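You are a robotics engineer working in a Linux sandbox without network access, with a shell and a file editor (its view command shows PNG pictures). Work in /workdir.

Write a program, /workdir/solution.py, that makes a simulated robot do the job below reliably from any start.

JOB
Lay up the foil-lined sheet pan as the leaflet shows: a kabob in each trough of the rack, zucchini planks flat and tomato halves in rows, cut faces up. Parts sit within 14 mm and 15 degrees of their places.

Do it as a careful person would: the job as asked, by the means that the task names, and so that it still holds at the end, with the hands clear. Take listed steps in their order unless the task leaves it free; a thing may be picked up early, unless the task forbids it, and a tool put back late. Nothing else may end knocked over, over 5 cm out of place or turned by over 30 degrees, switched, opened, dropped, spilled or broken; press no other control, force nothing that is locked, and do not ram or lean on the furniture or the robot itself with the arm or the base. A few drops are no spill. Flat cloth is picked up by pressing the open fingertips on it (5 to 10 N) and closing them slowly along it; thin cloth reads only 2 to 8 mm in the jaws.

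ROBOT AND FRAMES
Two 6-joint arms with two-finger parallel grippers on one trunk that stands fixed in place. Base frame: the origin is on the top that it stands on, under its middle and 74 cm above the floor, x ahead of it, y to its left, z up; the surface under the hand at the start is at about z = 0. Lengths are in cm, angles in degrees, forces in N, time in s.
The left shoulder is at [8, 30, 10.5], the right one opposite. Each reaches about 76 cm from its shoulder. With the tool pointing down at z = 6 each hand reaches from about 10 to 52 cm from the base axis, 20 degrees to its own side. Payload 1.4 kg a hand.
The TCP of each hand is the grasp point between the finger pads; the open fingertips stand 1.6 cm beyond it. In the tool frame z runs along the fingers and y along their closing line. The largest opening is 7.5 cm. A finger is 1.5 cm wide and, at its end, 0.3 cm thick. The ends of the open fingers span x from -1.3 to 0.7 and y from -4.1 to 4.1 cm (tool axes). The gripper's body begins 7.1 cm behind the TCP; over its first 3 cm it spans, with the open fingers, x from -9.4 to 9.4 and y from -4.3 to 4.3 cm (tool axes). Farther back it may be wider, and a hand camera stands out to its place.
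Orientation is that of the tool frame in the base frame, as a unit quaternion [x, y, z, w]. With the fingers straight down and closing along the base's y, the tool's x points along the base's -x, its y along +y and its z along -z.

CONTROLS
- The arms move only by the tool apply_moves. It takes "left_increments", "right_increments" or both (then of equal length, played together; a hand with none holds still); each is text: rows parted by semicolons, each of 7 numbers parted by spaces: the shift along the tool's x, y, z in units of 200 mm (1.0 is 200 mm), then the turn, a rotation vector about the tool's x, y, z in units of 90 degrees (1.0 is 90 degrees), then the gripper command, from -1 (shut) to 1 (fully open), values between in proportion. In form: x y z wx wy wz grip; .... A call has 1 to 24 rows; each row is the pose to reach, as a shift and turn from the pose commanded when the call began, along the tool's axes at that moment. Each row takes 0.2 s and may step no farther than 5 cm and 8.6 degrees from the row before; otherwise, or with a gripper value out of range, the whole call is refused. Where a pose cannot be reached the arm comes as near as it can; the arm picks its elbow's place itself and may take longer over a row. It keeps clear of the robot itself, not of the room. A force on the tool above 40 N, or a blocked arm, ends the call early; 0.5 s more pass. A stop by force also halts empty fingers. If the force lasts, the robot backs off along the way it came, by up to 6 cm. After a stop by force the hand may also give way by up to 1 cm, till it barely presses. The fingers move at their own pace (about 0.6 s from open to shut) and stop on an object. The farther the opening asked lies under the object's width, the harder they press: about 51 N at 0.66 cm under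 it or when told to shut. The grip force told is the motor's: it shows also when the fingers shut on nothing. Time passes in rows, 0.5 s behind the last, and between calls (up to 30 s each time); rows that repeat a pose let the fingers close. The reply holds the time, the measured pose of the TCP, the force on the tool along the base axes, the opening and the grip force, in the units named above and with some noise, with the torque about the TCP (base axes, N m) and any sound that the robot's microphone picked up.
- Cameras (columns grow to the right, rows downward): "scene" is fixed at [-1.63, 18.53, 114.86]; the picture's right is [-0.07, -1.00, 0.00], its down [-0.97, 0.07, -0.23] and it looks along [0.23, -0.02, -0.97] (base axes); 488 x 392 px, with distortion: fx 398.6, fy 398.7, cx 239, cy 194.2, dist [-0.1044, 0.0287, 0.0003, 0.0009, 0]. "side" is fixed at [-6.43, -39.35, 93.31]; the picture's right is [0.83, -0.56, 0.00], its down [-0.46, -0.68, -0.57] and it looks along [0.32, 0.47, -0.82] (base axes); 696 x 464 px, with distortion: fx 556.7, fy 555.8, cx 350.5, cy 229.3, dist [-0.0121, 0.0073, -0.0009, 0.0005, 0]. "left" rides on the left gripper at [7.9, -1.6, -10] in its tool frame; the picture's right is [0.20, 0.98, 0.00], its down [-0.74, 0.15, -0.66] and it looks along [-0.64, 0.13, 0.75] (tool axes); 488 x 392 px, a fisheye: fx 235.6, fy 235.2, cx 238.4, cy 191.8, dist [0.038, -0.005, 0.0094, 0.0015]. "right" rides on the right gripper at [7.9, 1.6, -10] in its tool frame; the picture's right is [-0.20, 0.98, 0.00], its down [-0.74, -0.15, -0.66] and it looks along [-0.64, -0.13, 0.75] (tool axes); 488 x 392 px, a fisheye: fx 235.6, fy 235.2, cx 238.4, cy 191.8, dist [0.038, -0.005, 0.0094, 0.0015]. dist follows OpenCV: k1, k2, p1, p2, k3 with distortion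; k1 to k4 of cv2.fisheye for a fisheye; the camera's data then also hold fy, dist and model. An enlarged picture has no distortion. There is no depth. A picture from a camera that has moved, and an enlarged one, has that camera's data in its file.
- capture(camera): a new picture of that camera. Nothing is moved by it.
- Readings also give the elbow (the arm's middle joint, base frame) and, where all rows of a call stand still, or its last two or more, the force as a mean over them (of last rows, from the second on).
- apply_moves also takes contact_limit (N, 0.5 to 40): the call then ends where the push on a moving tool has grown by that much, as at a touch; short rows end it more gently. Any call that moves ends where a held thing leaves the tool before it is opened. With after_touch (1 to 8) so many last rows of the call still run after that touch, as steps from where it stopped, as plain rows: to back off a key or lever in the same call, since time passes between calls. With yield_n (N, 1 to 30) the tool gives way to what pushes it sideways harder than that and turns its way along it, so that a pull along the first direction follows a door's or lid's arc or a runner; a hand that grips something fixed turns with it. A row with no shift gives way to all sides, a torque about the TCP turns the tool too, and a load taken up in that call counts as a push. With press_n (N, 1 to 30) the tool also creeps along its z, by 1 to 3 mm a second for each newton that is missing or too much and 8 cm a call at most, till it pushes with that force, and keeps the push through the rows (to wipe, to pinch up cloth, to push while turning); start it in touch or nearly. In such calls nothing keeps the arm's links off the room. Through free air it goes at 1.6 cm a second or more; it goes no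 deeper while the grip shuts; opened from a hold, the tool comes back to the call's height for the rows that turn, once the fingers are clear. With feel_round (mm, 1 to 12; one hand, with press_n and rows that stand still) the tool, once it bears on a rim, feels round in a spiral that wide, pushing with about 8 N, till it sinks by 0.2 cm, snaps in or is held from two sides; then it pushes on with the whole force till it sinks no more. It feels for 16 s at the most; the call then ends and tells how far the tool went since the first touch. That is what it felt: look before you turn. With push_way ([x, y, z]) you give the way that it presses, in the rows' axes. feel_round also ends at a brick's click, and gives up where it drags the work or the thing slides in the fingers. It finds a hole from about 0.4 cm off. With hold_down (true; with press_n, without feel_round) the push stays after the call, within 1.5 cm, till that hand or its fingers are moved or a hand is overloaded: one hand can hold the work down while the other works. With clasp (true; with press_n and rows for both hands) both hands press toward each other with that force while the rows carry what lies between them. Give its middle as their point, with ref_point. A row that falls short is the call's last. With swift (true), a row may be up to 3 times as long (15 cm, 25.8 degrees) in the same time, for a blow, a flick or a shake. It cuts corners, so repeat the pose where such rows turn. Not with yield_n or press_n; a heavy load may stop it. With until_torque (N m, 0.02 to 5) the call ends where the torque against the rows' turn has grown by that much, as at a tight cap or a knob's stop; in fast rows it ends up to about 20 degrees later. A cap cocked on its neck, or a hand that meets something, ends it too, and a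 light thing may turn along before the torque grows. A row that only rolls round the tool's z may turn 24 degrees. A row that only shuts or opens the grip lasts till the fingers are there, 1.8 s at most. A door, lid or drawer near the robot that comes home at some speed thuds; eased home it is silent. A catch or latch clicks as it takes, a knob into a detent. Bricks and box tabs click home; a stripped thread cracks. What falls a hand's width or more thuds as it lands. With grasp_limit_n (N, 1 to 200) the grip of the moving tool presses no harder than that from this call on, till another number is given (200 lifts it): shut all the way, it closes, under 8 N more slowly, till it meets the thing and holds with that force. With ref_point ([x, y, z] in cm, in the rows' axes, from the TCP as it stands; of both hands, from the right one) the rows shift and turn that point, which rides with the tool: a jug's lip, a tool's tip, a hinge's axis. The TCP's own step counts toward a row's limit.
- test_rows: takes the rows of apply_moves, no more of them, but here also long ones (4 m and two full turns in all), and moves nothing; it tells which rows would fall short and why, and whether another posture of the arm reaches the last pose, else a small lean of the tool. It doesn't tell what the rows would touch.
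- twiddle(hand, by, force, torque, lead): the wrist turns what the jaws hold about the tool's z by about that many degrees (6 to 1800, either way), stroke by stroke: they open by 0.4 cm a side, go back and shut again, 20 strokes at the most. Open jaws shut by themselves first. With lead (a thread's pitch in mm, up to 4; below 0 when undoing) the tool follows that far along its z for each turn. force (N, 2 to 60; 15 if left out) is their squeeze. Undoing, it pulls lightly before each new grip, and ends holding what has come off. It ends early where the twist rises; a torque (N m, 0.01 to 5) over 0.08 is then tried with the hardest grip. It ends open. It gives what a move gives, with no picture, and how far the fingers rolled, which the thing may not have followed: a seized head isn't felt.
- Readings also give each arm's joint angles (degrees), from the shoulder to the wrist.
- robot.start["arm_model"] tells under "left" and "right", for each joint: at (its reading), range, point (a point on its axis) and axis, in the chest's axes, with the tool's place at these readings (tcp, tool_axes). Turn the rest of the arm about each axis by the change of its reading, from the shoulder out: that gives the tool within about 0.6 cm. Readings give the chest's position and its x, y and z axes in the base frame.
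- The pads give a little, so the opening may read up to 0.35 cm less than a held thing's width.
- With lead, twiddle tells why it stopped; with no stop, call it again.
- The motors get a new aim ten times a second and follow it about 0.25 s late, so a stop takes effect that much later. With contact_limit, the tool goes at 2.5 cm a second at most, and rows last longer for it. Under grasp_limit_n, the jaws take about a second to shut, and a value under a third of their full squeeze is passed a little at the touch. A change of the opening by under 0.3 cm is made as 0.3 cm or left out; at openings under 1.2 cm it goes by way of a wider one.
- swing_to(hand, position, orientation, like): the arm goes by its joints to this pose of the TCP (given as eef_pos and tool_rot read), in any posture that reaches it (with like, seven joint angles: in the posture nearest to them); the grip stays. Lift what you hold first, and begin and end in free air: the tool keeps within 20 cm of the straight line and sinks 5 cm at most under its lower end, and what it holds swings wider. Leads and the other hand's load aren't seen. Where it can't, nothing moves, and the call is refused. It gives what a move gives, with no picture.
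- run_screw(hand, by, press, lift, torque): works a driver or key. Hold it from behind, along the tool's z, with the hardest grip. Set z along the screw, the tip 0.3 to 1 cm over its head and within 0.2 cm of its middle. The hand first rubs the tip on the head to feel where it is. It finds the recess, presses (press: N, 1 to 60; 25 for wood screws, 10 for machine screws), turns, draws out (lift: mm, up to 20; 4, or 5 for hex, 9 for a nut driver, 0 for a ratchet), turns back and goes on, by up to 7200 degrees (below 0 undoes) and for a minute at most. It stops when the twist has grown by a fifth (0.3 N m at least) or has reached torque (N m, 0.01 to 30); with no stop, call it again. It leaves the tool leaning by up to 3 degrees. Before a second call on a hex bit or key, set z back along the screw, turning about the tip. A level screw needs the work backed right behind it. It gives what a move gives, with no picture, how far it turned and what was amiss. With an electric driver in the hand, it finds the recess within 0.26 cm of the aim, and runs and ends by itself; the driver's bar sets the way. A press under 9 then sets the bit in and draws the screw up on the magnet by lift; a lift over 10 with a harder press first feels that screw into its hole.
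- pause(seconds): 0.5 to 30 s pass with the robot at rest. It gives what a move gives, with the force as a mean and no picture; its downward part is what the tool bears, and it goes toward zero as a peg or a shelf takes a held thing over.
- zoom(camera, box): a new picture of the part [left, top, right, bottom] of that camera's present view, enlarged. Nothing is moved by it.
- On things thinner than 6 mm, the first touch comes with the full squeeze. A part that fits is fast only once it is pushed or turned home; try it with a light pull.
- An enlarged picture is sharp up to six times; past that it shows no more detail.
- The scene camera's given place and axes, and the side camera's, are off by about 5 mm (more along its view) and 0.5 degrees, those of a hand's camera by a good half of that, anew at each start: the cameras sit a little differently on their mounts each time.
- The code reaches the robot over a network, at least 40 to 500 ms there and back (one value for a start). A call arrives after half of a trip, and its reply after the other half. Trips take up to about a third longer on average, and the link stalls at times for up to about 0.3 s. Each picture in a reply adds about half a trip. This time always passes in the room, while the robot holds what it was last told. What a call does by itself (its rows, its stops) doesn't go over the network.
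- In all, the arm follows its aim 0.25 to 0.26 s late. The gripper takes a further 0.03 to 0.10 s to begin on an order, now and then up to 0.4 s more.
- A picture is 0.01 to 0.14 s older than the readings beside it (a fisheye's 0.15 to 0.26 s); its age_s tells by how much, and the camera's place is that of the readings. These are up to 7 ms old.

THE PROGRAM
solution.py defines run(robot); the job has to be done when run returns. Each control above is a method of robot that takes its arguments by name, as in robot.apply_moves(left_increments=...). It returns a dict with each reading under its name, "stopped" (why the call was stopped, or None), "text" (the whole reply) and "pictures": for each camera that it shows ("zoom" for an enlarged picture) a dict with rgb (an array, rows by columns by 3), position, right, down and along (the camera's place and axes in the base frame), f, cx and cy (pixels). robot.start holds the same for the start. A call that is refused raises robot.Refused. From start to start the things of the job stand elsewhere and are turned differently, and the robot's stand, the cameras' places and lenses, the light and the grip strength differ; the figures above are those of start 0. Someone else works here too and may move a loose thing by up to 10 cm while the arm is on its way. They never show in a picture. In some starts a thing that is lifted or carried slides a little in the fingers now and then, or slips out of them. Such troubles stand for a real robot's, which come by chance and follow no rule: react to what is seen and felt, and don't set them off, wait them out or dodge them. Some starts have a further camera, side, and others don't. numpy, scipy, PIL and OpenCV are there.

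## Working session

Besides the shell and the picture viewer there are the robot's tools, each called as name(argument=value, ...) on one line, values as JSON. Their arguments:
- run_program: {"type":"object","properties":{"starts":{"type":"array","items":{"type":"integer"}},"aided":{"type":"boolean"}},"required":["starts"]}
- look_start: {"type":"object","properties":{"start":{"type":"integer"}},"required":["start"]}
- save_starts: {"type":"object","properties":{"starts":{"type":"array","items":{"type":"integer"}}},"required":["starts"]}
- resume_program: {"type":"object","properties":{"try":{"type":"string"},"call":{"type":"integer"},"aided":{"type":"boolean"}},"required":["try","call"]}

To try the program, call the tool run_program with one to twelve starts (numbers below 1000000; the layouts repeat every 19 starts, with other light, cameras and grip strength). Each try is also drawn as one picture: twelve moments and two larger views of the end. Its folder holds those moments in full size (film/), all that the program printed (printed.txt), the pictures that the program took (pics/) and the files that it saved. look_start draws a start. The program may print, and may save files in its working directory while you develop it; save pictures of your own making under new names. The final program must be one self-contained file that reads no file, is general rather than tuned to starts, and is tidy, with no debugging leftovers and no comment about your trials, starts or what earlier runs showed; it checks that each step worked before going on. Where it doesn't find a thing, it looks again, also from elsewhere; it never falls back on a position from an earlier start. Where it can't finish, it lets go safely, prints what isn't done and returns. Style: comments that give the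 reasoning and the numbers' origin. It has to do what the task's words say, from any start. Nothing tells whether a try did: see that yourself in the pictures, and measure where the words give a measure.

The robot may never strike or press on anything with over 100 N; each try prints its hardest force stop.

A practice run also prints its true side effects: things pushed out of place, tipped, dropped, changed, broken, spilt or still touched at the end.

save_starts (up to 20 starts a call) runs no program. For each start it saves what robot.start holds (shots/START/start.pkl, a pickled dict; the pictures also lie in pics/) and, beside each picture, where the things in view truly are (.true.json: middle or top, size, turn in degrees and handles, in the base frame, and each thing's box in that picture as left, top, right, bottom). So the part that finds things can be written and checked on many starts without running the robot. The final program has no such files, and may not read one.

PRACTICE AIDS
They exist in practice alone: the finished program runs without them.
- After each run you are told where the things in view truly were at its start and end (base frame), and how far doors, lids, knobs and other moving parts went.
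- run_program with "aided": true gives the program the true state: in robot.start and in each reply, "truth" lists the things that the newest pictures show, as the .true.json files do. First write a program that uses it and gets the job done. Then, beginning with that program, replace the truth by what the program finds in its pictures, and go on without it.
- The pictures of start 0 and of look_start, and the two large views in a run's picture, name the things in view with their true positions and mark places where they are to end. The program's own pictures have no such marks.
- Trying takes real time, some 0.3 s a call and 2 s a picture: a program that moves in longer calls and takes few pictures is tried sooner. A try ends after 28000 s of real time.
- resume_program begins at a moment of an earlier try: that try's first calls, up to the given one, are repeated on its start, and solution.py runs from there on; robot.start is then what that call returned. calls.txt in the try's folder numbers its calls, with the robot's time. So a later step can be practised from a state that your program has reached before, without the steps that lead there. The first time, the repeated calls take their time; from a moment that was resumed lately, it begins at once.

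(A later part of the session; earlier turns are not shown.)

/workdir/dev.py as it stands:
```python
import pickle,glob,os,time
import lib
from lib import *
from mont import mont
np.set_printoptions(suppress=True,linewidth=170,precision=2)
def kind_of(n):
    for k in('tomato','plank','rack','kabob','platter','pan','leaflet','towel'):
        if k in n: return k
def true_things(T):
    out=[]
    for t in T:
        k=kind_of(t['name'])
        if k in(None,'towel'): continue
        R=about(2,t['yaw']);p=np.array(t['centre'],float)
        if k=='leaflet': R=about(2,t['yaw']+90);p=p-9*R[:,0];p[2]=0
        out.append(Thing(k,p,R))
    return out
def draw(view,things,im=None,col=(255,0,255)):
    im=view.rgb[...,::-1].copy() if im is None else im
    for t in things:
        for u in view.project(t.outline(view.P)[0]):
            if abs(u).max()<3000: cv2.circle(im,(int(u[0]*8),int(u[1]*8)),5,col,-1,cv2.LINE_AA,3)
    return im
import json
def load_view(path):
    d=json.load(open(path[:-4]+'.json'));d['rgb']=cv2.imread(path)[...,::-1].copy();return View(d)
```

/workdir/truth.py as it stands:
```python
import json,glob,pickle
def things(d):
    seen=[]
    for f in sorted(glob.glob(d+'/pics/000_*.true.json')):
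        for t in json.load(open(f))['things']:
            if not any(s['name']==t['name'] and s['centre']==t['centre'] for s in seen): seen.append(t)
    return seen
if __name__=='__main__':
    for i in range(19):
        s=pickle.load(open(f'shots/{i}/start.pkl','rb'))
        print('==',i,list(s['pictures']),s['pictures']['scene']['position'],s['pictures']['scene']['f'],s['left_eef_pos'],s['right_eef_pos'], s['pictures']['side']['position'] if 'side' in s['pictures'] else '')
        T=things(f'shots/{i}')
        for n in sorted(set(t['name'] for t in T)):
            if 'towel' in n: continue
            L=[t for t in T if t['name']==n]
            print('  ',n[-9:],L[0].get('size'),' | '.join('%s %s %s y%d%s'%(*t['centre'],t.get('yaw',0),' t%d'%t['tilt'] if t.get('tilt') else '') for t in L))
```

```bash
cd /workdir; wc -l src/*.py; cat c6.py; cat build.py
```

```text
   63 src/p0_base.py
  117 src/p1_things.py
  187 src/p2_view.py
  246 src/p3_survey.py
  287 src/p4_arm.py
  302 src/p5_plan.py
  412 src/p6_job.py
 1614 total
from dev import *
from truth import things
import sys
class FR:
    def __init__(s,st): s.start=st
    def test_rows(s,**k): return {}
def layout(n):
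    st=pickle.load(open(f'shots/{n}/start.pkl','rb'));J=Job(FR(st));T=things(f'shots/{n}');J.things=true_things(T)
    pan=J.all('pan')[0]
    if not J.all('leaflet'): J.things+=[t for t in find_fixtures([J.scene]) if t.kind=='leaflet' and abs(t.p[0]-pan.p[0]-18)<4 and abs(t.p[1]-pan.p[1])<4] or [Thing('leaflet',[pan.p[0]+18,pan.p[1],0],np.eye(3))]
    J.things=[rest(J.things,t.kind,t.p[:2],t.yaw) if t.kind in STEPS else t for t in J.things]
    tw=[t for t in T if 'towel' in t['name']]
    if tw: J.towel=grid(np.arange(-9,9,.2),np.arange(-9,9,.2),[0])+tw[0]['centre']
    for t in J.things:
        if t.kind in FOOD: J.towel=J.towel[norm(J.towel[:,None,:2]-t.hull()[:,:2]).min(1)>2.5]
    for h in J.hands: h.p,h.R=h.station(125,22,13)
    return J
def dry(J,verbose=True):
    for k in range(24):
        t0=time.time();m=J.next_move()
        if m is None: break
        _,thing,take,put,place=m;h=take.hand
        J.things=J.others(thing)+[place]
        r=route(h,(put.p+back(put.R,max(7-put.p[2],1)),put.R),h.station(125,22,13),J.relief(),finger_points(5),2)
        relay=not any(norm(place.p-q.p)<.1 for q in J.places(thing.kind))
        if verbose and (relay or take.cost+put.cost>2 or not r or time.time()-t0>8): print(thing.kind,thing.p[:2],'RELAY %s'%place.p[:2] if relay else '',h.side[0],np.array(take.style),np.array([tool_angles(take.R)[2],take.skew,take.opening,take.cost,put.cost]),'' if r else 'NOHOME',round(time.time()-t0,1))
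    print(k,'moves',end=' ');J.report()
if __name__=='__main__':
  for n in map(int,sys.argv[1:]):
    J=layout(n);print('==',n);dry(J)
import glob,sys,re
parts=sorted(glob.glob('/workdir/src/p*.py'))
src=''.join(open(p).read() for p in parts)
clean=''.join(l for l in src.splitlines(True) if not l.rstrip().endswith('#D'))
open('/workdir/lib.py','w').write(src+'\ndef log(*a): pass\ndbg_rack=dbg_locate=dbg_seen=dbg_force=dbg_survey=log\n')
if sys.argv[1:]==['final']: open('/workdir/solution.py','w').write(clean)
elif len(sys.argv)>1: open('/workdir/solution.py','w').write(src+''.join('\n'+open(a).read() for a in sys.argv[1:]))
```

```bash
cd /workdir; cat src/p0*.py src/p1*.py src/p2*.py
```

```text
"""Lay up the sheet pan as its leaflet shows: rack, kabobs, zucchini planks, tomato halves.

The work goes in rounds. With both arms parked, the scene camera tells where everything lies; the
first part of the leaflet's order that is not yet in its place is then moved by one hand. A part
that was shifted by someone, slipped or landed badly is simply met again in the next round.

The arms' readings are off by millimetres and degrees, so each hand finds its true pose by fitting
the outlines of the surveyed things to its own picture, and learns its error as it goes.

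Lengths are in cm. Angles are in degrees, except in rotation vectors (radians). All places are in
the base frame as the scene camera sees it.
"""
import collections
import contextlib
import copy
import functools
import itertools

import cv2
import numpy as np
from scipy.spatial.transform import Rotation

# ---------------------------------------------------------------- geometry

UP = np.array([0., 0., 1.])


def turn(vector):
    return Rotation.from_rotvec(np.array(vector, float)).as_matrix()


def turn_vector(R):
    return Rotation.from_matrix(R).as_rotvec()


def about(axis, degrees):
    """Rotation about base axis 0, 1 or 2."""
    c, s = np.cos(np.radians(degrees)), np.sin(np.radians(degrees))
    i, j = (axis + 1) % 3, (axis + 2) % 3
    R = np.eye(3)
    R[i, i], R[i, j], R[j, i], R[j, j] = c, -s, s, c
    return R


def wrap(degrees, period=360):
    return (degrees + period / 2) % period - period / 2


def heading(vector):
    return np.degrees(np.arctan2(vector[1], vector[0]))


def norm(vectors):
    return np.linalg.norm(vectors, axis=-1)


def grid(*axes):
    return np.array(list(itertools.product(*axes)), float)


def ramp(value, low, high):
    return np.clip((value - low) / (high - low), 0, 1)


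# ---------------------------------------------------------------- the things

def ring(radius, z):
    a = np.radians(np.arange(0, 360, 15))
    return np.c_[radius * np.cos(a), radius * np.sin(a), np.full(len(a), z)]


def rounded(a, b, radius, z):
    return np.array([[sx * (a - radius + radius * np.cos(t)), sy * (b - radius + radius * np.sin(t)), z]
                     for sx in (1, -1) for sy in (1, -1) for t in np.radians([0, 30, 60, 90])])


# Convex hulls about each thing's middle, as measured in close pictures. x runs along a kabob or a
# plank, and across the short side of the pan and the platters.
HULL = {
    'tomato': np.vstack([ring(r, 1.15 - d) for d, r in ((0, 2.4), (.7, 2.35), (1.4, 2.), (2., 1.5), (2.3, 1.))]),
    'plank': np.array([[x + .12 * y * s * k, y * s * k, .9 - d] for s in (1, -1)
                       for d, k in ((0, 1), (.6, .97), (1.2, .83), (1.8, .55))
                       for x, y in ((-4.43, 1.75), (0, 1.83), (4.43, 1.75))]),
    'kabob': np.vstack([ring(r, s * x)[:, ::-1] for s in (1, -1)
                        for x, r in ((0, 1.55), (3, 1.5), (4.1, 1.25), (4.8, .8), (5.2, .15))]),
    'rack': grid((-6.2, 6.2), (-9.4, 9.4), (-1.3, 1.3)),
    'platter': np.vstack([rounded(11.5, 14.5, 1.8, .6), rounded(11.5, 14.5, 1.8, .4), rounded(10.7, 13.7, 1.5, -.6)]),
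    'pan': np.vstack([rounded(12.3, 17.2, 1.8, 1.), rounded(10.5, 15.3, 1.5, -1.2)]),
    # A folded card, about the middle of its front foot; x points to the wall behind it.
    'leaflet': np.array([[x, y, z] for x, z in ((0, 0), (15.3, 26.5), (19.3, 0)) for y in (-21, 21)]),
}
HALF_HEIGHT = {kind: -points[:, 2].min() for kind, points in HULL.items()}
COLOUR = {'tomato': 'red', 'kabob': 'red', 'plank': 'green', 'rack': 'sharp', 'fingers': 'sharp',
          'pan': 'foil', 'platter': 'pale', 'leaflet': 'pale'}
FOOD = ('kabob', 'plank', 'tomato')
STEPS = ('rack', *FOOD)         # in the leaflet's order

# The rack is four open half-pipes along its x between two end plates.
ROWS = np.array([7.08, 2.36, -2.36, -7.08])
RIM_HALF, RIM_Z, TROUGH_Z = 1.45, .25, -.35

# The points on which each thing may rest.
UNDERSIDE = {
    'tomato': HULL['tomato'][48:],
    'plank': np.vstack([grid(np.linspace(-4.3, 4.3, 21), (-y, y), [z]) for y, z in ((1, -.9), (1.5, -.3))]),
    'kabob': np.array([[x, 0, np.interp(abs(x), (2.5, 4.1, 4.8), (-1.55, -1.25, -.8))] for x in np.linspace(-4.8, 4.8, 25)]),
    'rack': np.vstack([grid((-6.1, 6.1), np.linspace(-9.4, 9.4, 41), [-1.3]), grid(np.linspace(-5.5, 5.5, 21), ROWS, [-.6])]),
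}
# Half sizes, heights of floor and rim, and from how far inside the edge to how far the wall slopes.
TRAYS = {'platter': (11.5, 14.5, .4, 1.2, (.7, 1.6)), 'pan': (12.3, 17.2, .4, 2.4, (1.2, 2.))}

# A finger's two edges as its hand's camera sees them, from the tip up, with the jaws wide open
# (tool axes; averaged over many pictures).
FINGER_EDGES = np.array([[[-.37, 3.75, 1.54], [-1.49, 3.75, .34], [-2.43, 3.75, -.96], [-3.15, 3.75, -2.36]],
                         [[.53, 4.11, 1.54], [.53, 4.31, .34], [.53, 4.56, -.96], [.53, 5.13, -2.36]]])

# Things that are found by straight edges: the ends of each edge, and the points to look at per edge.
LINES = {
    'rack': (np.array([[[-5.4, y + s * RIM_HALF, RIM_Z], [5.4, y + s * RIM_HALF, RIM_Z]] for y in ROWS for s in (1, -1)]
                      + [[[s * 6.05, -9.4, 1.3], [s * 6.05, 9.4, 1.3]] for s in (1, -1)]), 10),
    'fingers': (np.array([edge[i:i + 2] * [1, s, 1] for edge in FINGER_EDGES for i in range(3) for s in (1, -1)]), 4),
}


class Thing:
    def __init__(self, kind, p, R):
        self.kind, self.p, self.R = kind, np.array(p, float), R
        self.quality = 1.                               # how well a picture bore it out

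    @property
    def yaw(self):
        return heading(self.R[:, 0])

    def hull(self):
        return HULL[self.kind] @ self.R.T + self.p

    def local(self, points):
        return (points - self.p) @ self.R

    def seen_from(self, p, R):
        """The thing in the frame that has this pose."""
        return Thing(self.kind, (self.p - p) @ R, R.T @ self.R)

    def covers(self, point):
        """Whether the point lies within 1 cm of the thing's box, seen from above."""
        return (np.abs(self.local(point)) < HULL[self.kind].max(0) + 1)[:2].all()

    def moved(self, motion, pivot):
        """The thing after a shift (motion[:3]) and a turn (motion[3:]) about the pivot."""
        Q = turn(motion[3:])
        return Thing(self.kind, pivot + motion[:3] + Q @ (self.p - pivot), Q @ self.R)

    def outline(self, eye):
        """Points on the edges that show from the eye, and the edges' directions, anticlockwise."""
        if self.kind in LINES:
            ends, count = LINES[self.kind]
            a, b = np.split(ends @ self.R.T + self.p, 2, axis=1)
            points = a + (b - a) * (np.arange(count)[:, None] + .5) / count
            along = np.broadcast_to((b - a) / norm(b - a)[..., None], points.shape)
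            return points.reshape(-1, 3), along.reshape(-1, 3)
        corners = self.hull()
        if self.kind in FOOD:
            view, step = (self.p - eye) / norm(self.p - eye), .5
        else:
            view, step = -UP, 1.2
        u = np.cross(view, [.31, .72, .62])             # any direction that is not a line of sight
        u /= norm(u)
        rays = corners - eye
        flat = np.c_[rays @ u, rays @ np.cross(u, view)] / np.maximum(rays @ view, .4)[:, None]
        loop = corners[cv2.convexHull(flat.astype(np.float32), returnPoints=False)[:, 0]]
        loop = np.vstack([loop, loop[:1]])
        s = np.r_[0, np.cumsum(norm(np.diff(loop, axis=0)))]
        t = np.arange(step / 2, s[-1], step)
        behind, points, ahead = (np.stack([np.interp((t + d) % s[-1], s, loop[:, i]) for i in range(3)], 1)
                                 for d in (-.15, 0, .15))
        along = (ahead - behind) / norm(ahead - behind)[:, None]
        if self.kind == 'leaflet':                      # higher up, the pale wall is behind it
            return points[points[:, 2] < 5], along[points[:, 2] < 5]
        return points, along


# ---------------------------------------------------------------- pictures

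COUNTER = grid(range(-4, 67, 5), range(-60, 71, 5), [0])       # surely on the counter's top


def sample(image, uv):
    flat = uv.reshape(-1, uv.shape[-2], 2).astype(np.float32)
    return cv2.remap(image, flat[..., 0], flat[..., 1], cv2.INTER_LINEAR, borderValue=0).reshape(uv.shape[:-1])


def colour_maps(rgb, counter):
    """How red, how green and how pale (not wood) each pixel is, from 0 to 1.

    In logarithms of colour ratios, brightness drops out and a colour cast is a mere shift. Wood
    and all grey things lie on one line there, so the pixels that show the counter tell the shift.
    Meat lies 0.28 to one side of that line, tomato more, zucchini 0.26 to the other side; grey
    lies 0.45 along it from wood, and the blue platter 0.6.
    """
    smooth = cv2.GaussianBlur(rgb.astype(np.float32), (0, 0), .7)
    log = np.log(smooth + 8)
    u, v = log[..., 0] - log[..., 1], log[..., 2] - log[..., 1]
    across, along = .8 * u + .6 * v, .8 * v - .6 * u
    lit = (smooth.max(2) > 40) & (smooth.max(2) < 245) & (np.abs(across) < .18)
    wood = lit & counter & (along < -.33)
    if wood.mean() > .03:
        across, along = across - np.median(across[wood]), along - np.median(along[wood])
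    elif lit.any():
        across, along = across - np.median(across[lit]), along + .53    # wood's usual place
    light = np.log(rgb.astype(np.float32).mean(2) + 30)
    return {'red': ramp(across, .07, .22),
            'green': ramp(-across - .25 * np.maximum(along - .15, 0), .05, .2),
            'pale': ramp(along, .08, .26),
            'light': light, 'glitter': glitter(light)}


def glitter(light):
    """How strongly the brightness changes in every direction at once, from 0 to 1.

    The foil mirrors the room's colours, but its crumpled rim always glitters (0.05 and more),
    while wood, platters and straight edges stay under 0.015.
    """
    dx, dy = cv2.Sobel(light, -1, 1, 0) / 8, cv2.Sobel(light, -1, 0, 1) / 8
    a, b, c = (cv2.GaussianBlur(product, (0, 0), 1.5) for product in (dx * dx, dx * dy, dy * dy))
    least = np.sqrt(np.maximum((a + c) / 2 - np.hypot((a - c) / 2, b), 0))
    return cv2.erode(ramp(least, .015, .05), np.ones((5, 5)))           # takes back the blur's spread


class View:
    """A picture with its camera: a zoom (no distortion), a fixed camera or a hand's fisheye."""

    def __init__(self, picture):
        self.rgb = picture['rgb']
        self.P = np.array(picture['position'], float)
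        u, _, v = np.linalg.svd(np.array([picture['right'], picture['down'], picture['along']], float).T)
        self.R = u @ v
        self.f = np.array([picture['f'], picture.get('fy', picture['f'])])
        self.c = np.array([picture['cx'], picture['cy']])
        self.fisheye = picture.get('model') == 'fisheye'
        self.dist = picture.get('dist')
        self.free = np.ones(self.rgb.shape[:2], np.float32)     # 0 where the hand itself is in the way
        self.maps = colour_maps(self.rgb, self.paint(COUNTER) > 0)
        # Foil is merely pale where it glares or is seen from near by. From afar, the blur makes
        # pale things seem about 2 pixels larger.
        pale = self.maps['pale'] if self.fisheye else cv2.erode(self.maps['pale'], np.ones((5, 5)))
        self.maps['foil'] = np.maximum(self.maps['glitter'], pale)

    def placed(self, P, R):
        view = copy.copy(self)
        view.P, view.R = P, R
        return view

    def project(self, points):
        q = (points - self.P) @ self.R
        k = self.dist
        if self.fisheye:
            r = norm(q[..., :2]) + 1e-9
            t = np.minimum(np.arctan2(r, q[..., 2]), 1.5)       # far outside the picture anyway
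            m = q[..., :2] * (t * np.polyval([*k[3::-1], 1], t * t) / r)[..., None]
        else:
            m = q[..., :2] / np.maximum(q[..., 2:], 1e-3)
            if k is not None:                           # the tangential terms are under 0.2 px
                m = m * np.polyval([k[4], k[1], k[0], 1], np.minimum((m * m).sum(-1), 1))[..., None]
        return m * self.f + self.c

    def margin(self, uv):
        """How many pixels inside the frame."""
        return np.minimum(uv, np.array(self.free.shape[::-1]) - 1 - uv).min(-1)

    def paint(self, points):
        """Mask of the convex hull of the points."""
        mask = np.zeros(self.free.shape, np.uint8)
        cv2.fillConvexPoly(mask, cv2.convexHull(np.round(self.project(points)).clip(-9e3, 9e3).astype(np.int32)), 1)
        return mask

    def masked(self, points):
        """The view without what the points' convex hull covers, and 3 pixels round it."""
        view = copy.copy(self)
        view.free = self.free * (1 - cv2.dilate(self.paint(points), np.ones((7, 7), np.uint8)))
        return view

    def edges(self, colour, points, along, reach):
        """Looks across each outline point for its edge, about `reach` pixels to either side.

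        Returns the outward normals, the edges' offsets in pixels, a belief from 0 to 1 in each,
        and which points can be seen at all.
        """
        uv = self.project(points)
        tangent = self.project(points + .05 * along) - uv
        tangent /= norm(tangent)[:, None] + 1e-9
        normal = np.c_[-tangent[:, 1], tangent[:, 0]]
        half, k = int(2.5 * reach) + 2, max(2, int(reach / 2))
        line = uv[:, None] + (np.arange(-half - k, half + k) + .5)[:, None] * normal[:, None]
        hidden = sample(self.free, line) < .99
        if colour == 'sharp':
            # Bare metal has no colour of its own: take any sudden change of brightness that
            # keeps on along the line, which the foil's crinkles do not.
            light = np.mean([sample(self.maps['light'], line + d * tangent[:, None]) for d in range(-6, 7, 2)], 0)
            change = np.abs(np.diff(light, axis=1))
            change = cv2.GaussianBlur(change, (3, 1), .8) - cv2.blur(change, (9, 1))
            step = ramp(change[:, k - 1:1 - k], 0, .06)
        else:
            total = np.cumsum(np.pad(sample(self.maps[colour], line), ((0, 0), (1, 0))), 1)
            step = np.maximum(2 * total[:, k:-k] - total[:, :-2 * k] - total[:, 2 * k:], 0) / k
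        blocked = np.cumsum(np.pad(hidden, ((0, 0), (1, 0))), 1)
        strength = (step * (blocked[:, 2 * k:] == blocked[:, :-2 * k])) ** 3
        offsets = np.arange(-half, half + 1)
        rated = strength * np.exp(-.5 * (offsets / reach) ** 2)
        peak = strength * (np.abs(offsets - offsets[rated.argmax(1)][:, None]) <= k)
        offset = (peak * offsets).sum(1) / (peak.sum(1) + 1e-9)
        best = rated.max(1)
        return normal, offset, best / (best + .03), ~hidden[:, half + k - 2:half + k + 2].any(1)

    def support(self, thing):
        """The share of the thing's visible outline that has an edge, and the share that is visible."""
        points, along = thing.outline(self.P)
        _, offset, belief, seen = self.edges(COLOUR[thing.kind], points, along, 2)
        return (belief * np.exp(-.5 * (offset / 2) ** 2))[seen].sum() / max(seen.sum(), 1), seen.mean()


def fit(view, things, pivot, cov, reaches, start=None):
    """The rigid motion of the things about the pivot that lays their outlines on the picture's edges.

    cov is what is known of the motion beforehand. The search narrows over `reaches` (pixels).
    Returns the motion, the information that the picture gave on it, and a score for comparing fits.
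    """
    motion = np.zeros(6) if start is None else start
    prior = np.linalg.inv(cov)
    for reach in reaches:
        rows, offsets, weights, score = [], [], [], 0
        for thing in things:
            colour = COLOUR[thing.kind]
            points, along = thing.moved(motion, pivot).outline(view.P)
            normal, offset, belief, seen = view.edges(colour, points, along, reach)
            uv = view.project(points)
            slope = np.stack([((view.project(points + .01 * d) - uv) * normal).sum(1) / .01 for d in np.eye(3)], 1)
            # Outlines are known to about 0.1 cm (food, rack) or 0.2 cm (foil, platters), and
            # neighbouring points share their errors, so each counts as a quarter.
            noise = np.hypot(max(1, reach / 2), norm(slope) * (.15 if colour in ('pale', 'foil') else .06))
            rows.append(np.c_[slope, np.cross(points - pivot - motion[:3], slope)] / noise[:, None])
            offsets.append(offset / noise)
            weights.append(belief * seen / 4)
            score += ((belief * np.exp(-.5 * (offset / noise / 1.3) ** 2) - .3) * seen).sum()
        J, offsets, weights = np.vstack(rows), np.concatenate(offsets), np.concatenate(weights)
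        step = np.zeros(6)
        for _ in range(4):                              # reweighting lets false edges drop out
            w = weights / (1 + (offsets - J @ step) ** 2)
            information = J.T @ (J * w[:, None])
            step = np.linalg.solve(information + prior, J.T @ (w * offsets) - prior @ motion)
        motion = motion + step
    return motion, information, score - motion @ prior @ motion


def spread(shift, degrees):
    """Covariance of a motion from its standard deviations."""
    return np.diag(np.r_[np.ones(3) * shift, np.radians(np.ones(3) * degrees)] ** 2)


def best_fit(view, things, pivot, cov, tries):
    """fit, begun from several guesses so that a neighbouring edge does not catch it."""
    guesses = np.random.default_rng(0).multivariate_normal(np.zeros(6), cov * .7, tries)
    guesses[0] = 0
    wide = np.sqrt(cov[:3, :3].trace() / 3) * view.f[0] / norm(pivot - view.P)
    reaches = np.geomspace(np.clip(1.3 * wide, 4, 14), 2.5, 5)
    rough = max((fit(view, things, pivot, cov, reaches, guess) for guess in guesses), key=lambda result: result[2])
    return fit(view, things, pivot, cov, (2, 2, 1.5), rough[0])
```

```bash
cd /workdir; cat src/p3*.py src/p4*.py
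```

```text
# ---------------------------------------------------------------- finding things

class Chart:
    """A raster over the counter as far as the arms reach; rows run along x, columns along y."""
    LOW, HIGH = np.array([-16., -76.]), np.array([80., 88.])

    def __init__(self, cell, low=LOW, high=HIGH):
        self.cell, self.low = cell, np.array(low, float)
        self.shape = tuple(np.ceil((np.array(high) - self.low) / cell).astype(int))

    def place(self, index):
        return self.low + np.array(index) * self.cell

    def index(self, points):
        return np.clip(np.round((points[..., :2] - self.low) / self.cell).astype(int), 0, np.array(self.shape) - 1)

    def points(self, z):
        return np.dstack([self.place(np.indices(self.shape).transpose(1, 2, 0)), np.full(self.shape, z)])

    def paint(self, points):
        mask = np.zeros(self.shape, np.uint8)
        corners = np.round((points[:, 1::-1] - self.low[::-1]) / self.cell * 8).astype(np.int32)
        cv2.fillConvexPoly(mask, cv2.convexHull(corners), 1, shift=3)
        return mask > 0

    def disc(self, radius):
        n = int(radius / self.cell + .5)
        return cv2.getStructuringElement(cv2.MORPH_ELLIPSE, (2 * n + 1, 2 * n + 1))

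    def mosaic(self, views, names, z):
        """The views' maps laid on the plane at height z, each cell from the view it is deepest in,
        and which cells are seen at all."""
        points, depth = self.points(z), np.zeros(self.shape)
        out = {name: np.zeros(self.shape, np.float32) for name in names}
        for view in views:
            uv = view.project(points)
            margin = view.margin(uv) * (sample(view.free, uv) > .99)
            take = margin > depth
            depth[take] = margin[take]
            for name in names:
                out[name][take] = sample(view.maps[name], uv)[take]
        return out, depth > 0

    def match(self, image, pattern, radius, yaws):
        """Best score and yaw per cell for a pattern (x, y -> weights) that is turned through the yaws."""
        n = int(radius / self.cell)
        x, y = np.mgrid[-n:n + 1, -n:n + 1] * self.cell
        best, best_yaw = np.full(self.shape, -9, np.float32), np.zeros(self.shape)
        for yaw in yaws:
            c, s = np.cos(np.radians(yaw)), np.sin(np.radians(yaw))
            score = cv2.filter2D(image, -1, pattern(c * x + s * y, c * y - s * x).astype(np.float32),
                                 borderType=cv2.BORDER_CONSTANT)
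            best_yaw[score > best] = yaw
            best = np.maximum(best, score)
        return best, best_yaw

    def peaks(self, score, yaws, least, apart, most):
        score = score.copy()
        for _ in range(most):
            i = np.unravel_index(score.argmax(), self.shape)
            if score[i] < least:
                return
            yield self.place(i), yaws[i]
            cv2.circle(score, (int(i[1]), int(i[0])), int(apart / self.cell), -9, -1)


def box_pattern(a, b, radius, inner, outer, weight=1.):
    """A rounded box: the mean over a band inside its edge, less that over a band outside."""
    def pattern(x, y):
        x, y = np.abs(x) - a + radius, np.abs(y) - b + radius
        d = np.hypot(np.maximum(x, 0), np.maximum(y, 0)) + np.minimum(np.maximum(x, y), 0) - radius
        inside, outside = (d > inner[0]) & (d < inner[1]), (d > outer[0]) & (d < outer[1])
        return inside / inside.sum() - weight * outside / outside.sum()
    return pattern


def leaflet_pattern(x, y):
    """The foot of the card: pale above its front edge, wood before it and beside its corners."""
    inside = (x > .3) & (x < 2) & (np.abs(y) < 20.5)
    before = (x < -.3) & (x > -2) & (np.abs(y) < 20.5)
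    beside = (x > -.3) & (x < 2) & (np.abs(y) > 21.8) & (np.abs(y) < 25)
    return inside / inside.sum() - .7 * before / before.sum() - .3 * beside / beside.sum()


def clearest(views, thing):
    """The view that holds the thing deepest inside its frame."""
    return max(views, key=lambda view: np.sort(view.margin(view.project(thing.hull())))[len(HULL[thing.kind]) // 8])


def settle(views, thing, shift=.6, degrees=5):
    """The thing, slid and turned on its support to suit the picture, and its outline's support."""
    view = clearest(views, thing)
    cov = spread([shift, shift, .01], [.01, .01, degrees])
    thing = thing.moved(fit(view, [thing], thing.p, cov, (5, 4, 3, 2, 1.5))[0], thing.p)
    support, seen = view.support(thing)
    return thing, support * min(1, seen / .6)


def find_fixtures(views):
    """The pan by its glittering rim; the platters and the leaflet as large pale shapes on the wood."""
    chart = Chart(.5)
    maps = chart.mosaic(views, ['pale', 'foil', 'glitter'], 1.5)[0]
    maps['foil'] = (maps['foil'] + maps['glitter']) / 2                 # a platter is pale too
    found = []
    for kind, pattern, radius, yaws, count in (
            ('pan', box_pattern(12.3, 17.2, 1.8, (-1.6, -.2), (.4, 1.8)), 24, range(-44, 45, 3), 1),
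            ('platter', box_pattern(11.5, 14.5, 1.8, (-1.8, -.3), (.3, 1.8)), 21, range(0, 180, 3), 2),
            ('leaflet', leaflet_pattern, 26, range(-20, 21, 2), 1)):
        score, best_yaw = chart.match(maps[COLOUR[kind]], pattern, radius, yaws)
        for other in found:
            score[norm(chart.points(0)[..., :2] - other.p[:2]) < 13] = 0
            if other.kind == 'pan':
                # The platters stand beside the pan and the leaflet behind it. The pale wall,
                # farther back, would pass for either.
                behind = chart.points(0)[..., 0] - other.p[0]
                score[(behind > 17) if kind == 'platter' else (np.abs(behind - 20) > 14)] = 0
        for xy, yaw in chart.peaks(score, best_yaw, .35, 18, count):
            found.append(settle(views, Thing(kind, [*xy, HALF_HEIGHT[kind]], about(2, yaw)), .8, 2)[0])
    return found


def floor_at(things, points):
    """Height of what a thing would rest on: the counter, a platter, the pan or their rims."""
    z = np.zeros(points.shape[:-1])
    for thing in things:
        if thing.kind in TRAYS:
            a, b, floor, rim, slope = TRAYS[thing.kind]
            q = np.abs(thing.local(points))
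            inside = np.minimum(a - q[..., 0], b - q[..., 1])
            z = np.maximum(z, (inside > 0) * (floor + (rim - floor) * (1 - ramp(inside, *slope))))
    return z


SLOPES = grid(*[np.linspace(-.4, .4, 41)] * 2)


def rest(things, kind, xy, yaw):
    """A thing of that kind lying there, as low as it can: tilted where an edge holds up one end."""
    thing = Thing(kind, [*xy, 0], about(2, yaw))
    under = UNDERSIDE[kind]
    points = under @ thing.R.T + thing.p
    z = floor_at(things, points)
    for rack in things:
        if rack.kind == 'rack' and kind != 'rack':
            x, y, _ = np.abs(rack.local(points)).T
            top = np.where(np.abs(y[:, None] - ROWS).min(1) < .8, TROUGH_Z, RIM_Z - .1)
            z = np.where((x < 6.3) & (y < 8.7), rack.p[2] + np.where(x > 5.85, 1.3, top), z)
    slopes = SLOPES if np.ptp(z) > .02 else np.zeros((1, 2))
    heights = (z - under[:, 2] - slopes @ under[:, :2].T).max(1)
    best = (heights + .3 * norm(slopes)).argmin()       # in doubt, level
    return Thing(kind, [*xy, heights[best]], thing.R @ turn([slopes[best, 1], -slopes[best, 0], 0]))


def rack_cues(light, red, cell):
    """Maps of the signs that the rack's middle is at a cell, its troughs running down the rows.

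    Bright streaks in the troughs are straight edges just like the rims, and stronger. So it also
    counts that the troughs are streaked and smooth (or hold kabobs) and the gaps between them are
    not, and that the end plates end where they should.
    """
    def cells(length):
        return int(length / cell) | 1

    def slope(image):
        return cv2.Sobel(image, -1, 1, 0, ksize=1) / cell

    def soften(strength, half):
        return strength / (strength + half)

    def mean_at(image, rows, columns, width=0):
        image = cv2.blur(image, (cells(width), 1))
        return np.mean([np.roll(image, (-round(r / cell), -round(c / cell)), (0, 1)) for r in rows for c in columns], 0)

    straight = np.abs(cv2.blur(slope(light), (1, cells(10))))
    sharp = cv2.dilate(np.maximum(straight - cv2.blur(straight, (cells(.7), 1)), 0), np.ones((1, cells(.25))))
    across = slope(light.T).T
    rough = cv2.blur(soften(np.abs(cv2.GaussianBlur(across, (0, 0), .1 / cell)), .2) * (1 - red), (1, cells(9)))
    plates = soften(cv2.dilate(np.abs(cv2.blur(across, (cells(2.2), 1))), np.ones((cells(.4), 1))), .4)
    streaks = np.maximum(soften(straight, .4), cv2.blur(red, (1, cells(9))))
    gaps = (-9.4, -4.72, 0, 4.72, 9.4)
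    return np.array([mean_at(soften(sharp, .2), [0], np.r_[ROWS - RIM_HALF, ROWS + RIM_HALF]),
                     mean_at(streaks, [0], ROWS, 2.8), mean_at(streaks, [0], gaps, 1.1),
                     mean_at(rough, [0], ROWS, 2.5), mean_at(rough, [0], gaps, 1.3),
                     mean_at(plates, (-6.05, 6.05), (-8.2, -4.7, 0, 4.7, 8.2)),
                     mean_at(plates, (-6.05, 6.05), (-10.9, 10.9))])


RACK_WEIGHTS = np.array([1, 1, -1, -2, 1.5, 1, -.5], np.float32)


def find_rack(views, fixtures, chart, yaws, expected=None):
    """The rack within the chart, and how well it matches. In doubt it is where it is expected."""
    maps = chart.mosaic(views, ['light', 'red'], 2.2)[0]
    size = int(np.hypot(*chart.shape))
    found = []
    for yaw in yaws:
        M = cv2.getRotationMatrix2D((chart.shape[1] / 2, chart.shape[0] / 2), -yaw, 1)
        M[:, 2] += (size - np.array(chart.shape[::-1])) / 2
        turned = [cv2.warpAffine(image, M, (size, size), borderMode=cv2.BORDER_REPLICATE) for image in maps.values()]
        score = np.tensordot(RACK_WEIGHTS, rack_cues(*turned, chart.cell), 1)
        if expected is not None:
            at = M @ [*chart.index(expected.p)[::-1], 1]
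            score += cv2.circle(np.zeros_like(score), (int(at[0]), int(at[1])), int(.7 / chart.cell), .25, -1)
        _, best, _, at = cv2.minMaxLoc(score)
        found.append((best, chart.place((cv2.invertAffineTransform(M) @ [*at, 1])[::-1]), yaw))
    best, xy, yaw = max(found, key=lambda item: item[0])
    return settle(views, rest(fixtures, 'rack', xy, yaw), .15, 1)[0], best


def find_food(views, fixtures, credible):
    """Every credible kabob, plank and tomato in sight, and the points that the red-checked towel covers."""
    chart = Chart(.25)
    for card in fixtures:
        if card.kind == 'leaflet':                      # it hides things, and its drawings have the food's colours
            views = [view.masked(card.hull()) for view in views]
    maps, seen = chart.mosaic(views, ['red', 'green'], 2.)
    candidates = []
    for kind, pattern, yaws in (
            ('tomato', box_pattern(2.4, 2.4, 2.4, (-9, -.4), (.5, 1.1), .7), [0]),
            ('kabob', box_pattern(5.2, 1.55, 1.55, (-9, -.3), (.4, 1.), .7), range(0, 180, 10)),
            ('plank', box_pattern(4.5, 1.85, .3, (-9, -.3), (.3, .9), .7), range(0, 180, 10))):
        image = maps[COLOUR[kind]]
        score, best_yaw = chart.match(image, pattern, 7, yaws)
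        for xy, yaw in chart.peaks(score, best_yaw, .3, 3.2, 14):
            if norm(xy - views[0].P[:2]) > 2 * views[0].P[2]:           # seen too flatly to be trusted
                continue
            thing, support = settle(views, rest(fixtures, kind, xy, yaw))
            area = chart.paint(thing.p + (thing.hull() - thing.p) * .85)
            thing = rest(fixtures, kind, thing.p[:2], thing.yaw)
            thing.quality = support * image[area].sum() / max(seen[area].sum(), .4 * area.sum(), 1)
            candidates.append(thing)
    food, taken = [], np.zeros(chart.shape, bool)
    for thing in sorted(filter(credible, candidates), key=lambda thing: -thing.quality):
        area = chart.paint(thing.hull())
        if taken[area].mean() < .4:
            food.append(thing)
            taken |= area
    beside = cv2.dilate(taken.astype(np.uint8), chart.disc(2.5)) > 0
    for pan in fixtures:
        if pan.kind == 'pan':                           # the foil mirrors what lies on it
            beside |= chart.paint(pan.hull())
    red = cv2.morphologyEx(((maps['red'] > .6) & ~beside).astype(np.uint8), cv2.MORPH_OPEN, chart.disc(.5))
    count, labels, stats, _ = cv2.connectedComponentsWithStats(cv2.morphologyEx(red, cv2.MORPH_CLOSE, chart.disc(2)))
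    large = [i for i in range(1, count) if stats[i, cv2.CC_STAT_AREA] * chart.cell ** 2 > 60]
    return food, chart.points(0)[np.isin(labels, large) & ~beside]

# ---------------------------------------------------------------- the arms

# Measures of an arm, from robot.start["arm_model"]: the foot's axis, the links from the shoulder
# out, the TCP's offset from the roll axis, and the elbow's reading when the arm is straight.
FOOT_AXIS = {'left': np.array([6., 30., 10.5]), 'right': np.array([6., -30., 10.5])}
SHOULDER, UPPER, FORE, WRIST, HAND, TCP_OFFSET, STRAIGHT = 2., 26.4, 25.22, 7.39, 16.65, 4.39, 13.77
DOWN = np.diag([-1., 1., -1.])
OPEN, TIP = 7.5, 1.6


def tool_axes(yaw, tilt=0, lean=0):
    """The tool pointing down, its camera behind it as seen along yaw. Tilt swings the fingers
    forward, lean swings them to the side."""
    return about(2, yaw) @ about(0, lean) @ about(1, -tilt) @ DOWN


def tool_angles(R):
    yaw, lean, tilt = Rotation.from_matrix(R @ DOWN).as_euler('ZXY', degrees=True)
    return yaw, -tilt, lean


def posture(side, p, R):
    """For a tool pose: the six joint angles, and a point on each joint's axis with its direction.

    A pose that is too far away gives the straight arm.
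    """
    wrist = p - HAND * R[:, 2] - TCP_OFFSET * R[:, 0]
    x, y, z = wrist - FOOT_AXIS[side]
    azimuth = heading((x, y))
    plane = about(2, azimuth)
    local = plane.T @ R
    pitch = np.arctan2(local[0, 2], local[2, 2]) % (2 * np.pi)
    r, h = np.hypot(x, y) - SHOULDER - WRIST * np.sin(pitch), z - WRIST * np.cos(pitch)
    bend = np.arccos(np.clip((r * r + h * h - UPPER ** 2 - FORE ** 2) / (2 * UPPER * FORE), -1, 1))
    lift = np.arctan2(r, h) - np.arctan2(FORE * np.sin(bend), UPPER + FORE * np.cos(bend))
    level = np.array([np.cos(pitch), 0, -np.sin(pitch)])
    roll = np.arctan2(level @ local[:, 1], level @ local[:, 0])
    angles = np.degrees([lift, bend, pitch - lift - bend, np.arcsin(np.clip(local[1, 2], -1, 1)), roll])
    a = np.array([np.pi / 2, lift, lift + bend, pitch - np.pi / 2])
    links = np.c_[np.sin(a), np.zeros(4), np.cos(a)] @ plane.T
    points = FOOT_AXIS[side] + np.cumsum(links[:3] * [[SHOULDER], [UPPER], [FORE]], 0)
    return (np.r_[azimuth, angles + [0, STRAIGHT, -STRAIGHT, 0, 0]],
            np.vstack([FOOT_AXIS[side], points, wrist, wrist]),
            np.array([UP, plane[:, 1], plane[:, 1], plane[:, 1], links[3], R[:, 2]]))


# The joints' ranges less about 4 degrees; the elbow also keeps from straightening.
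JOINT_LOW, JOINT_HIGH = np.array([-144, -80, 21, -85, -82, -114]), np.array([144, 112, 168, 85, 82, 114])


def error_basis(side, p, R):
    """How the tool's true pose departs from its reading, per unit of each likely cause.

    The causes: an offset at each joint, a sag at four of them in step with the hand's weight, a
    shift of the camera on its mount, and a shift and turn of the scene camera's frame.
    """
    _, points, axes = posture(side, p, R)
    joints = np.c_[np.cross(axes, p - points), axes]
    weight = (np.cross(p - 12 * R[:, 2] - 4 * R[:, 0] - points, -UP) * axes).sum(1) / 30
    frame = np.c_[np.cross(np.eye(3), p - [35, 0, 0]), np.eye(3)]
    return np.vstack([joints, (joints * weight[:, None])[1:5], np.c_[R.T, np.zeros((3, 3))], np.eye(6)[:3], frame]).T


CAUSE_SIZES = np.r_[np.radians([1, 1, 1, 2, 2, 2, .7, .7, .7, .7]), .3, .3, .3, .8, .8, .3, np.radians([.3, .3, .5])]
UNEXPLAINED = spread(.17, .6)       # what those causes leave over from one posture to the next


def grip_for(opening):
    return float(np.clip(2 * opening / OPEN - 1, -1, 1))


def finger_points(opening):
    """Points on both fingers (tool axes). Each level: z, x from and to, thickness."""
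    levels = ((1.6, -.2, .7, .33), (.8, -.9, .7, .46), (0, -1.6, .7, .6), (-1.1, -2.4, .7, .85),
              (-2.5, -3.1, .7, 1.4), (-3.9, -3.7, .8, 1.9), (-5.3, -4.8, .9, 2.5))
    return np.array([[x, s * (opening / 2 + y), z] for z, low, high, thick in levels
                     for x in np.linspace(low, high, 4) for y in (0, thick) for s in (1, -1)])


# The gripper's body, its camera and the wrist's motors (tool axes).
BODY = np.vstack([grid((-9.4, -7, -4.4, -2, .7), (-4.4, -2.2, 0, 2.2, 4.4), (-6.6, -10)),
                  grid((3.5, 6.5, 9.4), (-3.4, 0, 3.4), (-8.3, -12)),
                  grid((-8.4, -4.4, -.4), (-4, 0, 4), (-14, -18))])


def pose_point(p, R):
    """A pose as a point in a space where 3 cm, or 20 degrees, make one unit."""
    return np.r_[p / 3, R.ravel() * 2]


class Stopped(Exception):
    """A move ended early: the hand met something, or lost what it held."""


class Hand:
    """One arm. Poses given to it and told by it are true ones, not readings."""

    def __init__(self, robot, side):
        self.robot, self.side = robot, side
        self.grip = 1.
        self.take(robot.start)
        self.information, self.evidence = np.diag(CAUSE_SIZES ** -2), np.zeros(len(CAUSE_SIZES))
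        self.causes = np.zeros(len(CAUSE_SIZES))
        self.last_look = self.p, self.R, np.zeros(6)
        self.finger_shifts = []
        self.failures = np.zeros((0, 12))               # see pose_point

    def take(self, reply):
        self.p = np.array(reply[self.side + '_eef_pos'], float)
        self.R = Rotation.from_quat(reply[self.side + '_tool_rot']).as_matrix()
        self.width, self.force = reply[self.side + '_grip_width'], reply[self.side + '_gripper_force']
        self.reply = reply                                                                     #D

    def error(self, p, R):
        """True pose less reading. Near the last look, what that look left unexplained counts too."""
        seen_p, seen_R, rest = self.last_look
        near = np.exp(-(norm(p - seen_p) / 15) ** 2 - ((R - seen_R) ** 2).sum() / .8)
        return error_basis(self.side, p, R) @ self.causes + near * rest

    def finger_shift(self):
        """Where the fingers are from where the camera's given mount would have them."""
        return np.median(self.finger_shifts, 0) if self.finger_shifts else np.zeros(3)

    def pose(self):
        error = self.error(self.p, self.R)
        R = turn(error[3:]) @ self.R
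        return self.p + error[:3] + R @ self.finger_shift(), R

    def reading_for(self, p, R, rounds=2):
        p = p - R @ self.finger_shift()
        read_p, read_R = p, R
        for _ in range(rounds):
            error = self.error(read_p, read_R)
            read_p, read_R = p - error[:3], turn(-error[3:]) @ R
        return read_p, read_R

    def strain(self, p, R):
        """A cost for coming near the joints' limits; infinite if the pose is out of reach."""
        angles = posture(self.side, *self.reading_for(p, R, 1))[0]
        room = np.minimum(angles - JOINT_LOW, JOINT_HIGH - angles)
        return np.inf if room.min() < 0 else (np.maximum(1 - room / [10, 10, 25, 6, 10, 10], 0) ** 2).sum()

    def distrust(self, p, R):
        self.failures = np.vstack([self.failures, pose_point(p, R)])

    def doubt(self, p, R):
        """A cost for being like the poses that failed, or that the robot would not go to."""
        return 1.5 * np.exp(-norm(self.failures - pose_point(p, R)) ** 2).sum()

    def station(self, azimuth, radius, z, tilt, yaw=0):
        """A pose by its place round the arm's foot; angles count outwards. The tool tilts away
        from the foot, since upright at such heights the wrist would be near its limit."""
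        sign = 1 if self.side == 'left' else -1
        return (np.r_[FOOT_AXIS[self.side][:2] + radius * about(2, sign * azimuth)[:2, 0], z],
                about(2, sign * azimuth) @ about(1, -tilt) @ tool_axes(sign * yaw))

    def rows(self, readings, grip):
        rows, swing = [], np.zeros(3)
        for p, R in readings:
            short = turn_vector(self.R.T @ R)
            long = short * (1 - 2 * np.pi / (norm(short) + 1e-9))       # the same turn, the other way round
            swing = min(short, long, key=lambda way: norm(way - swing))
            rows.append((*((p - self.p) @ self.R / 20), *(swing / (np.pi / 2)), grip))
        return {self.side + '_increments': '; '.join(' '.join(f'{value:.5f}' for value in row) for row in rows)}

    def would_reach(self, poses, opening):
        """Whether the robot, which keeps a margin from itself, would go through all the poses."""
        try:
            reply = self.robot.test_rows(**self.rows([self.reading_for(*pose) for pose in poses], grip_for(opening)))
        except self.robot.Refused:
            return False
        return not any('short' in key for key in reply)

    def send(self, readings, **options):
        try:
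            reply = self.robot.apply_moves(**self.rows(readings, self.grip), **options)
        except self.robot.Refused as refusal:
            raise Stopped(f'a move was refused ({refusal})') from refusal
        self.take(reply)
        if reply['stopped']:
            raise Stopped(str(reply['stopped']).split('): ', 1)[-1].split(';')[0])

    def follow(self, poses, step=3.5, **options):
        """Moves through the poses, `step` cm or 1.8 times as many degrees a row.

        Rows count from the last command, which the soft arm misses by a little. Counting them
        from the reading instead carries that miss over, so that it cancels.
        """
        goals = [self.reading_for(p, R) for p, R in poses]
        while goals:
            readings, (p, R) = [], (self.p, self.R)
            while goals and len(readings) < 23:
                shift, swing = goals[0][0] - p, turn_vector(R.T @ goals[0][1])
                count = np.ceil(max(norm(shift) / step, np.degrees(norm(swing)) / (1.8 * step), 1e-6))
                p, R = p + shift / count, R @ turn(swing / count)
                readings.append((p, R))
                if count == 1:
                    goals.pop(0)
            self.send(readings + readings[-1:], **options)

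    def arrive(self, p, R, within, step=3.5, **options):
        """Moves straight to the pose, and again while the joints' friction leaves it short."""
        for _ in range(3):
            self.follow([(p, R)], step, **options)
            if norm(self.pose()[0] - p) < within:
                return
        if norm(self.pose()[0] - p) > .6:
            raise Stopped('the arm cannot get there')

    def jaws(self, opening, limit=200):
        """Sets the opening and the most force, and waits for the fingers, which at times start late."""
        self.grip = grip_for(opening)
        with contextlib.suppress(Stopped):              # a soft thing that gives way may be told as lost
            self.send([(self.p, self.R)], grasp_limit_n=limit)
        if abs(self.width - opening) > .15:
            self.take(self.robot.pause(seconds=.6))

    def creep(self, width):
        """Closes on a soft thing of about that width, with 2 to 6 N.

        A force limit is passed too far at the touch for that, and jaws that stall above the asked
        opening press on hard. So they go by their least step: 0.21 cm is made as 0.3, which
        leaves them just under what is asked and adds about 4 N on a tomato.
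        """
        self.jaws(width + .3)
        self.jaws(width - .02)
        for enough in (2.5, .9, .9, .9):
            if self.force < enough:
                self.jaws(self.width - .21)

    def holds(self):
        """Whether the jaws press on something; empty, they read under 0.6 N."""
        for _ in range(2):
            if self.force > .9:
                return True
            self.take(self.robot.pause(seconds=.5))
        return self.force > .9

    def picture(self):
        """The hand camera's view in the tool's own frame, with the gripper masked out."""
        view = View(self.robot.capture(camera=self.side)['pictures'][self.side])
        view = view.placed((view.P - self.p) @ self.R, self.R.T @ view.R)
        if self.grip == 1 and len(self.finger_shifts) < 9:
            self.finger_shifts.append(best_fit(view, [Thing('fingers', np.zeros(3), np.eye(3))],
                                               np.zeros(3), spread(.3, .2), 4)[0][:3])
        fingers = finger_points(self.width) + self.finger_shift()
        rows, columns = np.indices(view.free.shape)
        hidden = (view.paint(fingers[::2]) | view.paint(fingers[1::2])
                  | view.paint(grid((.8, -5), np.linspace(-5, 5, 5), (-5.6, -13)))
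                  | (np.hypot(rows - view.c[1], columns - view.c[0]) > 272))       # the lens's dark corners
        view.free = 1 - cv2.dilate(hidden, np.ones((3, 3), np.uint8)).astype(np.float32)
        return view

    def in_room(self, view):
        """A view from picture(), placed where the camera is believed to be."""
        p, R = self.pose()
        return view.placed(p + R @ (view.P - self.finger_shift()), R @ view.R)

    def locate(self, view, things):
        """Corrects the hand's pose by where it sees the things, and learns from the correction."""
        basis = error_basis(self.side, self.p, self.R)
        cov = basis @ np.linalg.solve(self.information, basis.T) + UNEXPLAINED
        self.last_look = self.p, self.R, np.zeros(6)
        expected, p = basis @ self.causes, self.pose()[0]
        view = self.in_room(view)
        near = [thing for thing in things if norm(thing.p - view.P) < 48 and thing.kind != 'leaflet'
                and view.support(thing)[1] > .08]
        if not near:
            return False
        motion, seen, score = best_fit(view, near, p, cov, 12 if cov[:3, :3].trace() > .5 else 4)
        if score < 25:                                  # most looks score over 50; is the hand farther off?
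            wide = best_fit(view, near, p, cov + spread(.6, 1.5), 12)
            log('  wide', wide[0] * [1, 1, 1, 57, 57, 57], wide[2], 'against', score)          #D
            if wide[2] > score + 10:
                (motion, seen, score), cov = wide, cov + spread(.6, 1.5)
        dbg_locate(self, view, near, motion, p, score, cov)                                    #D
        if score < 4:                                   # about a dozen outline points that agree
            return False
        # Things that seem moved one way mean a hand that is off the other way.
        blur = np.linalg.inv(np.eye(6) + seen @ UNEXPLAINED)
        self.information += basis.T @ blur @ seen @ basis
        self.evidence += basis.T @ blur @ (seen @ expected - (seen + np.linalg.inv(cov)) @ motion)
        self.causes = np.linalg.solve(self.information, self.evidence)
        self.last_look = self.p, self.R, expected - motion - basis @ self.causes
        return True
```

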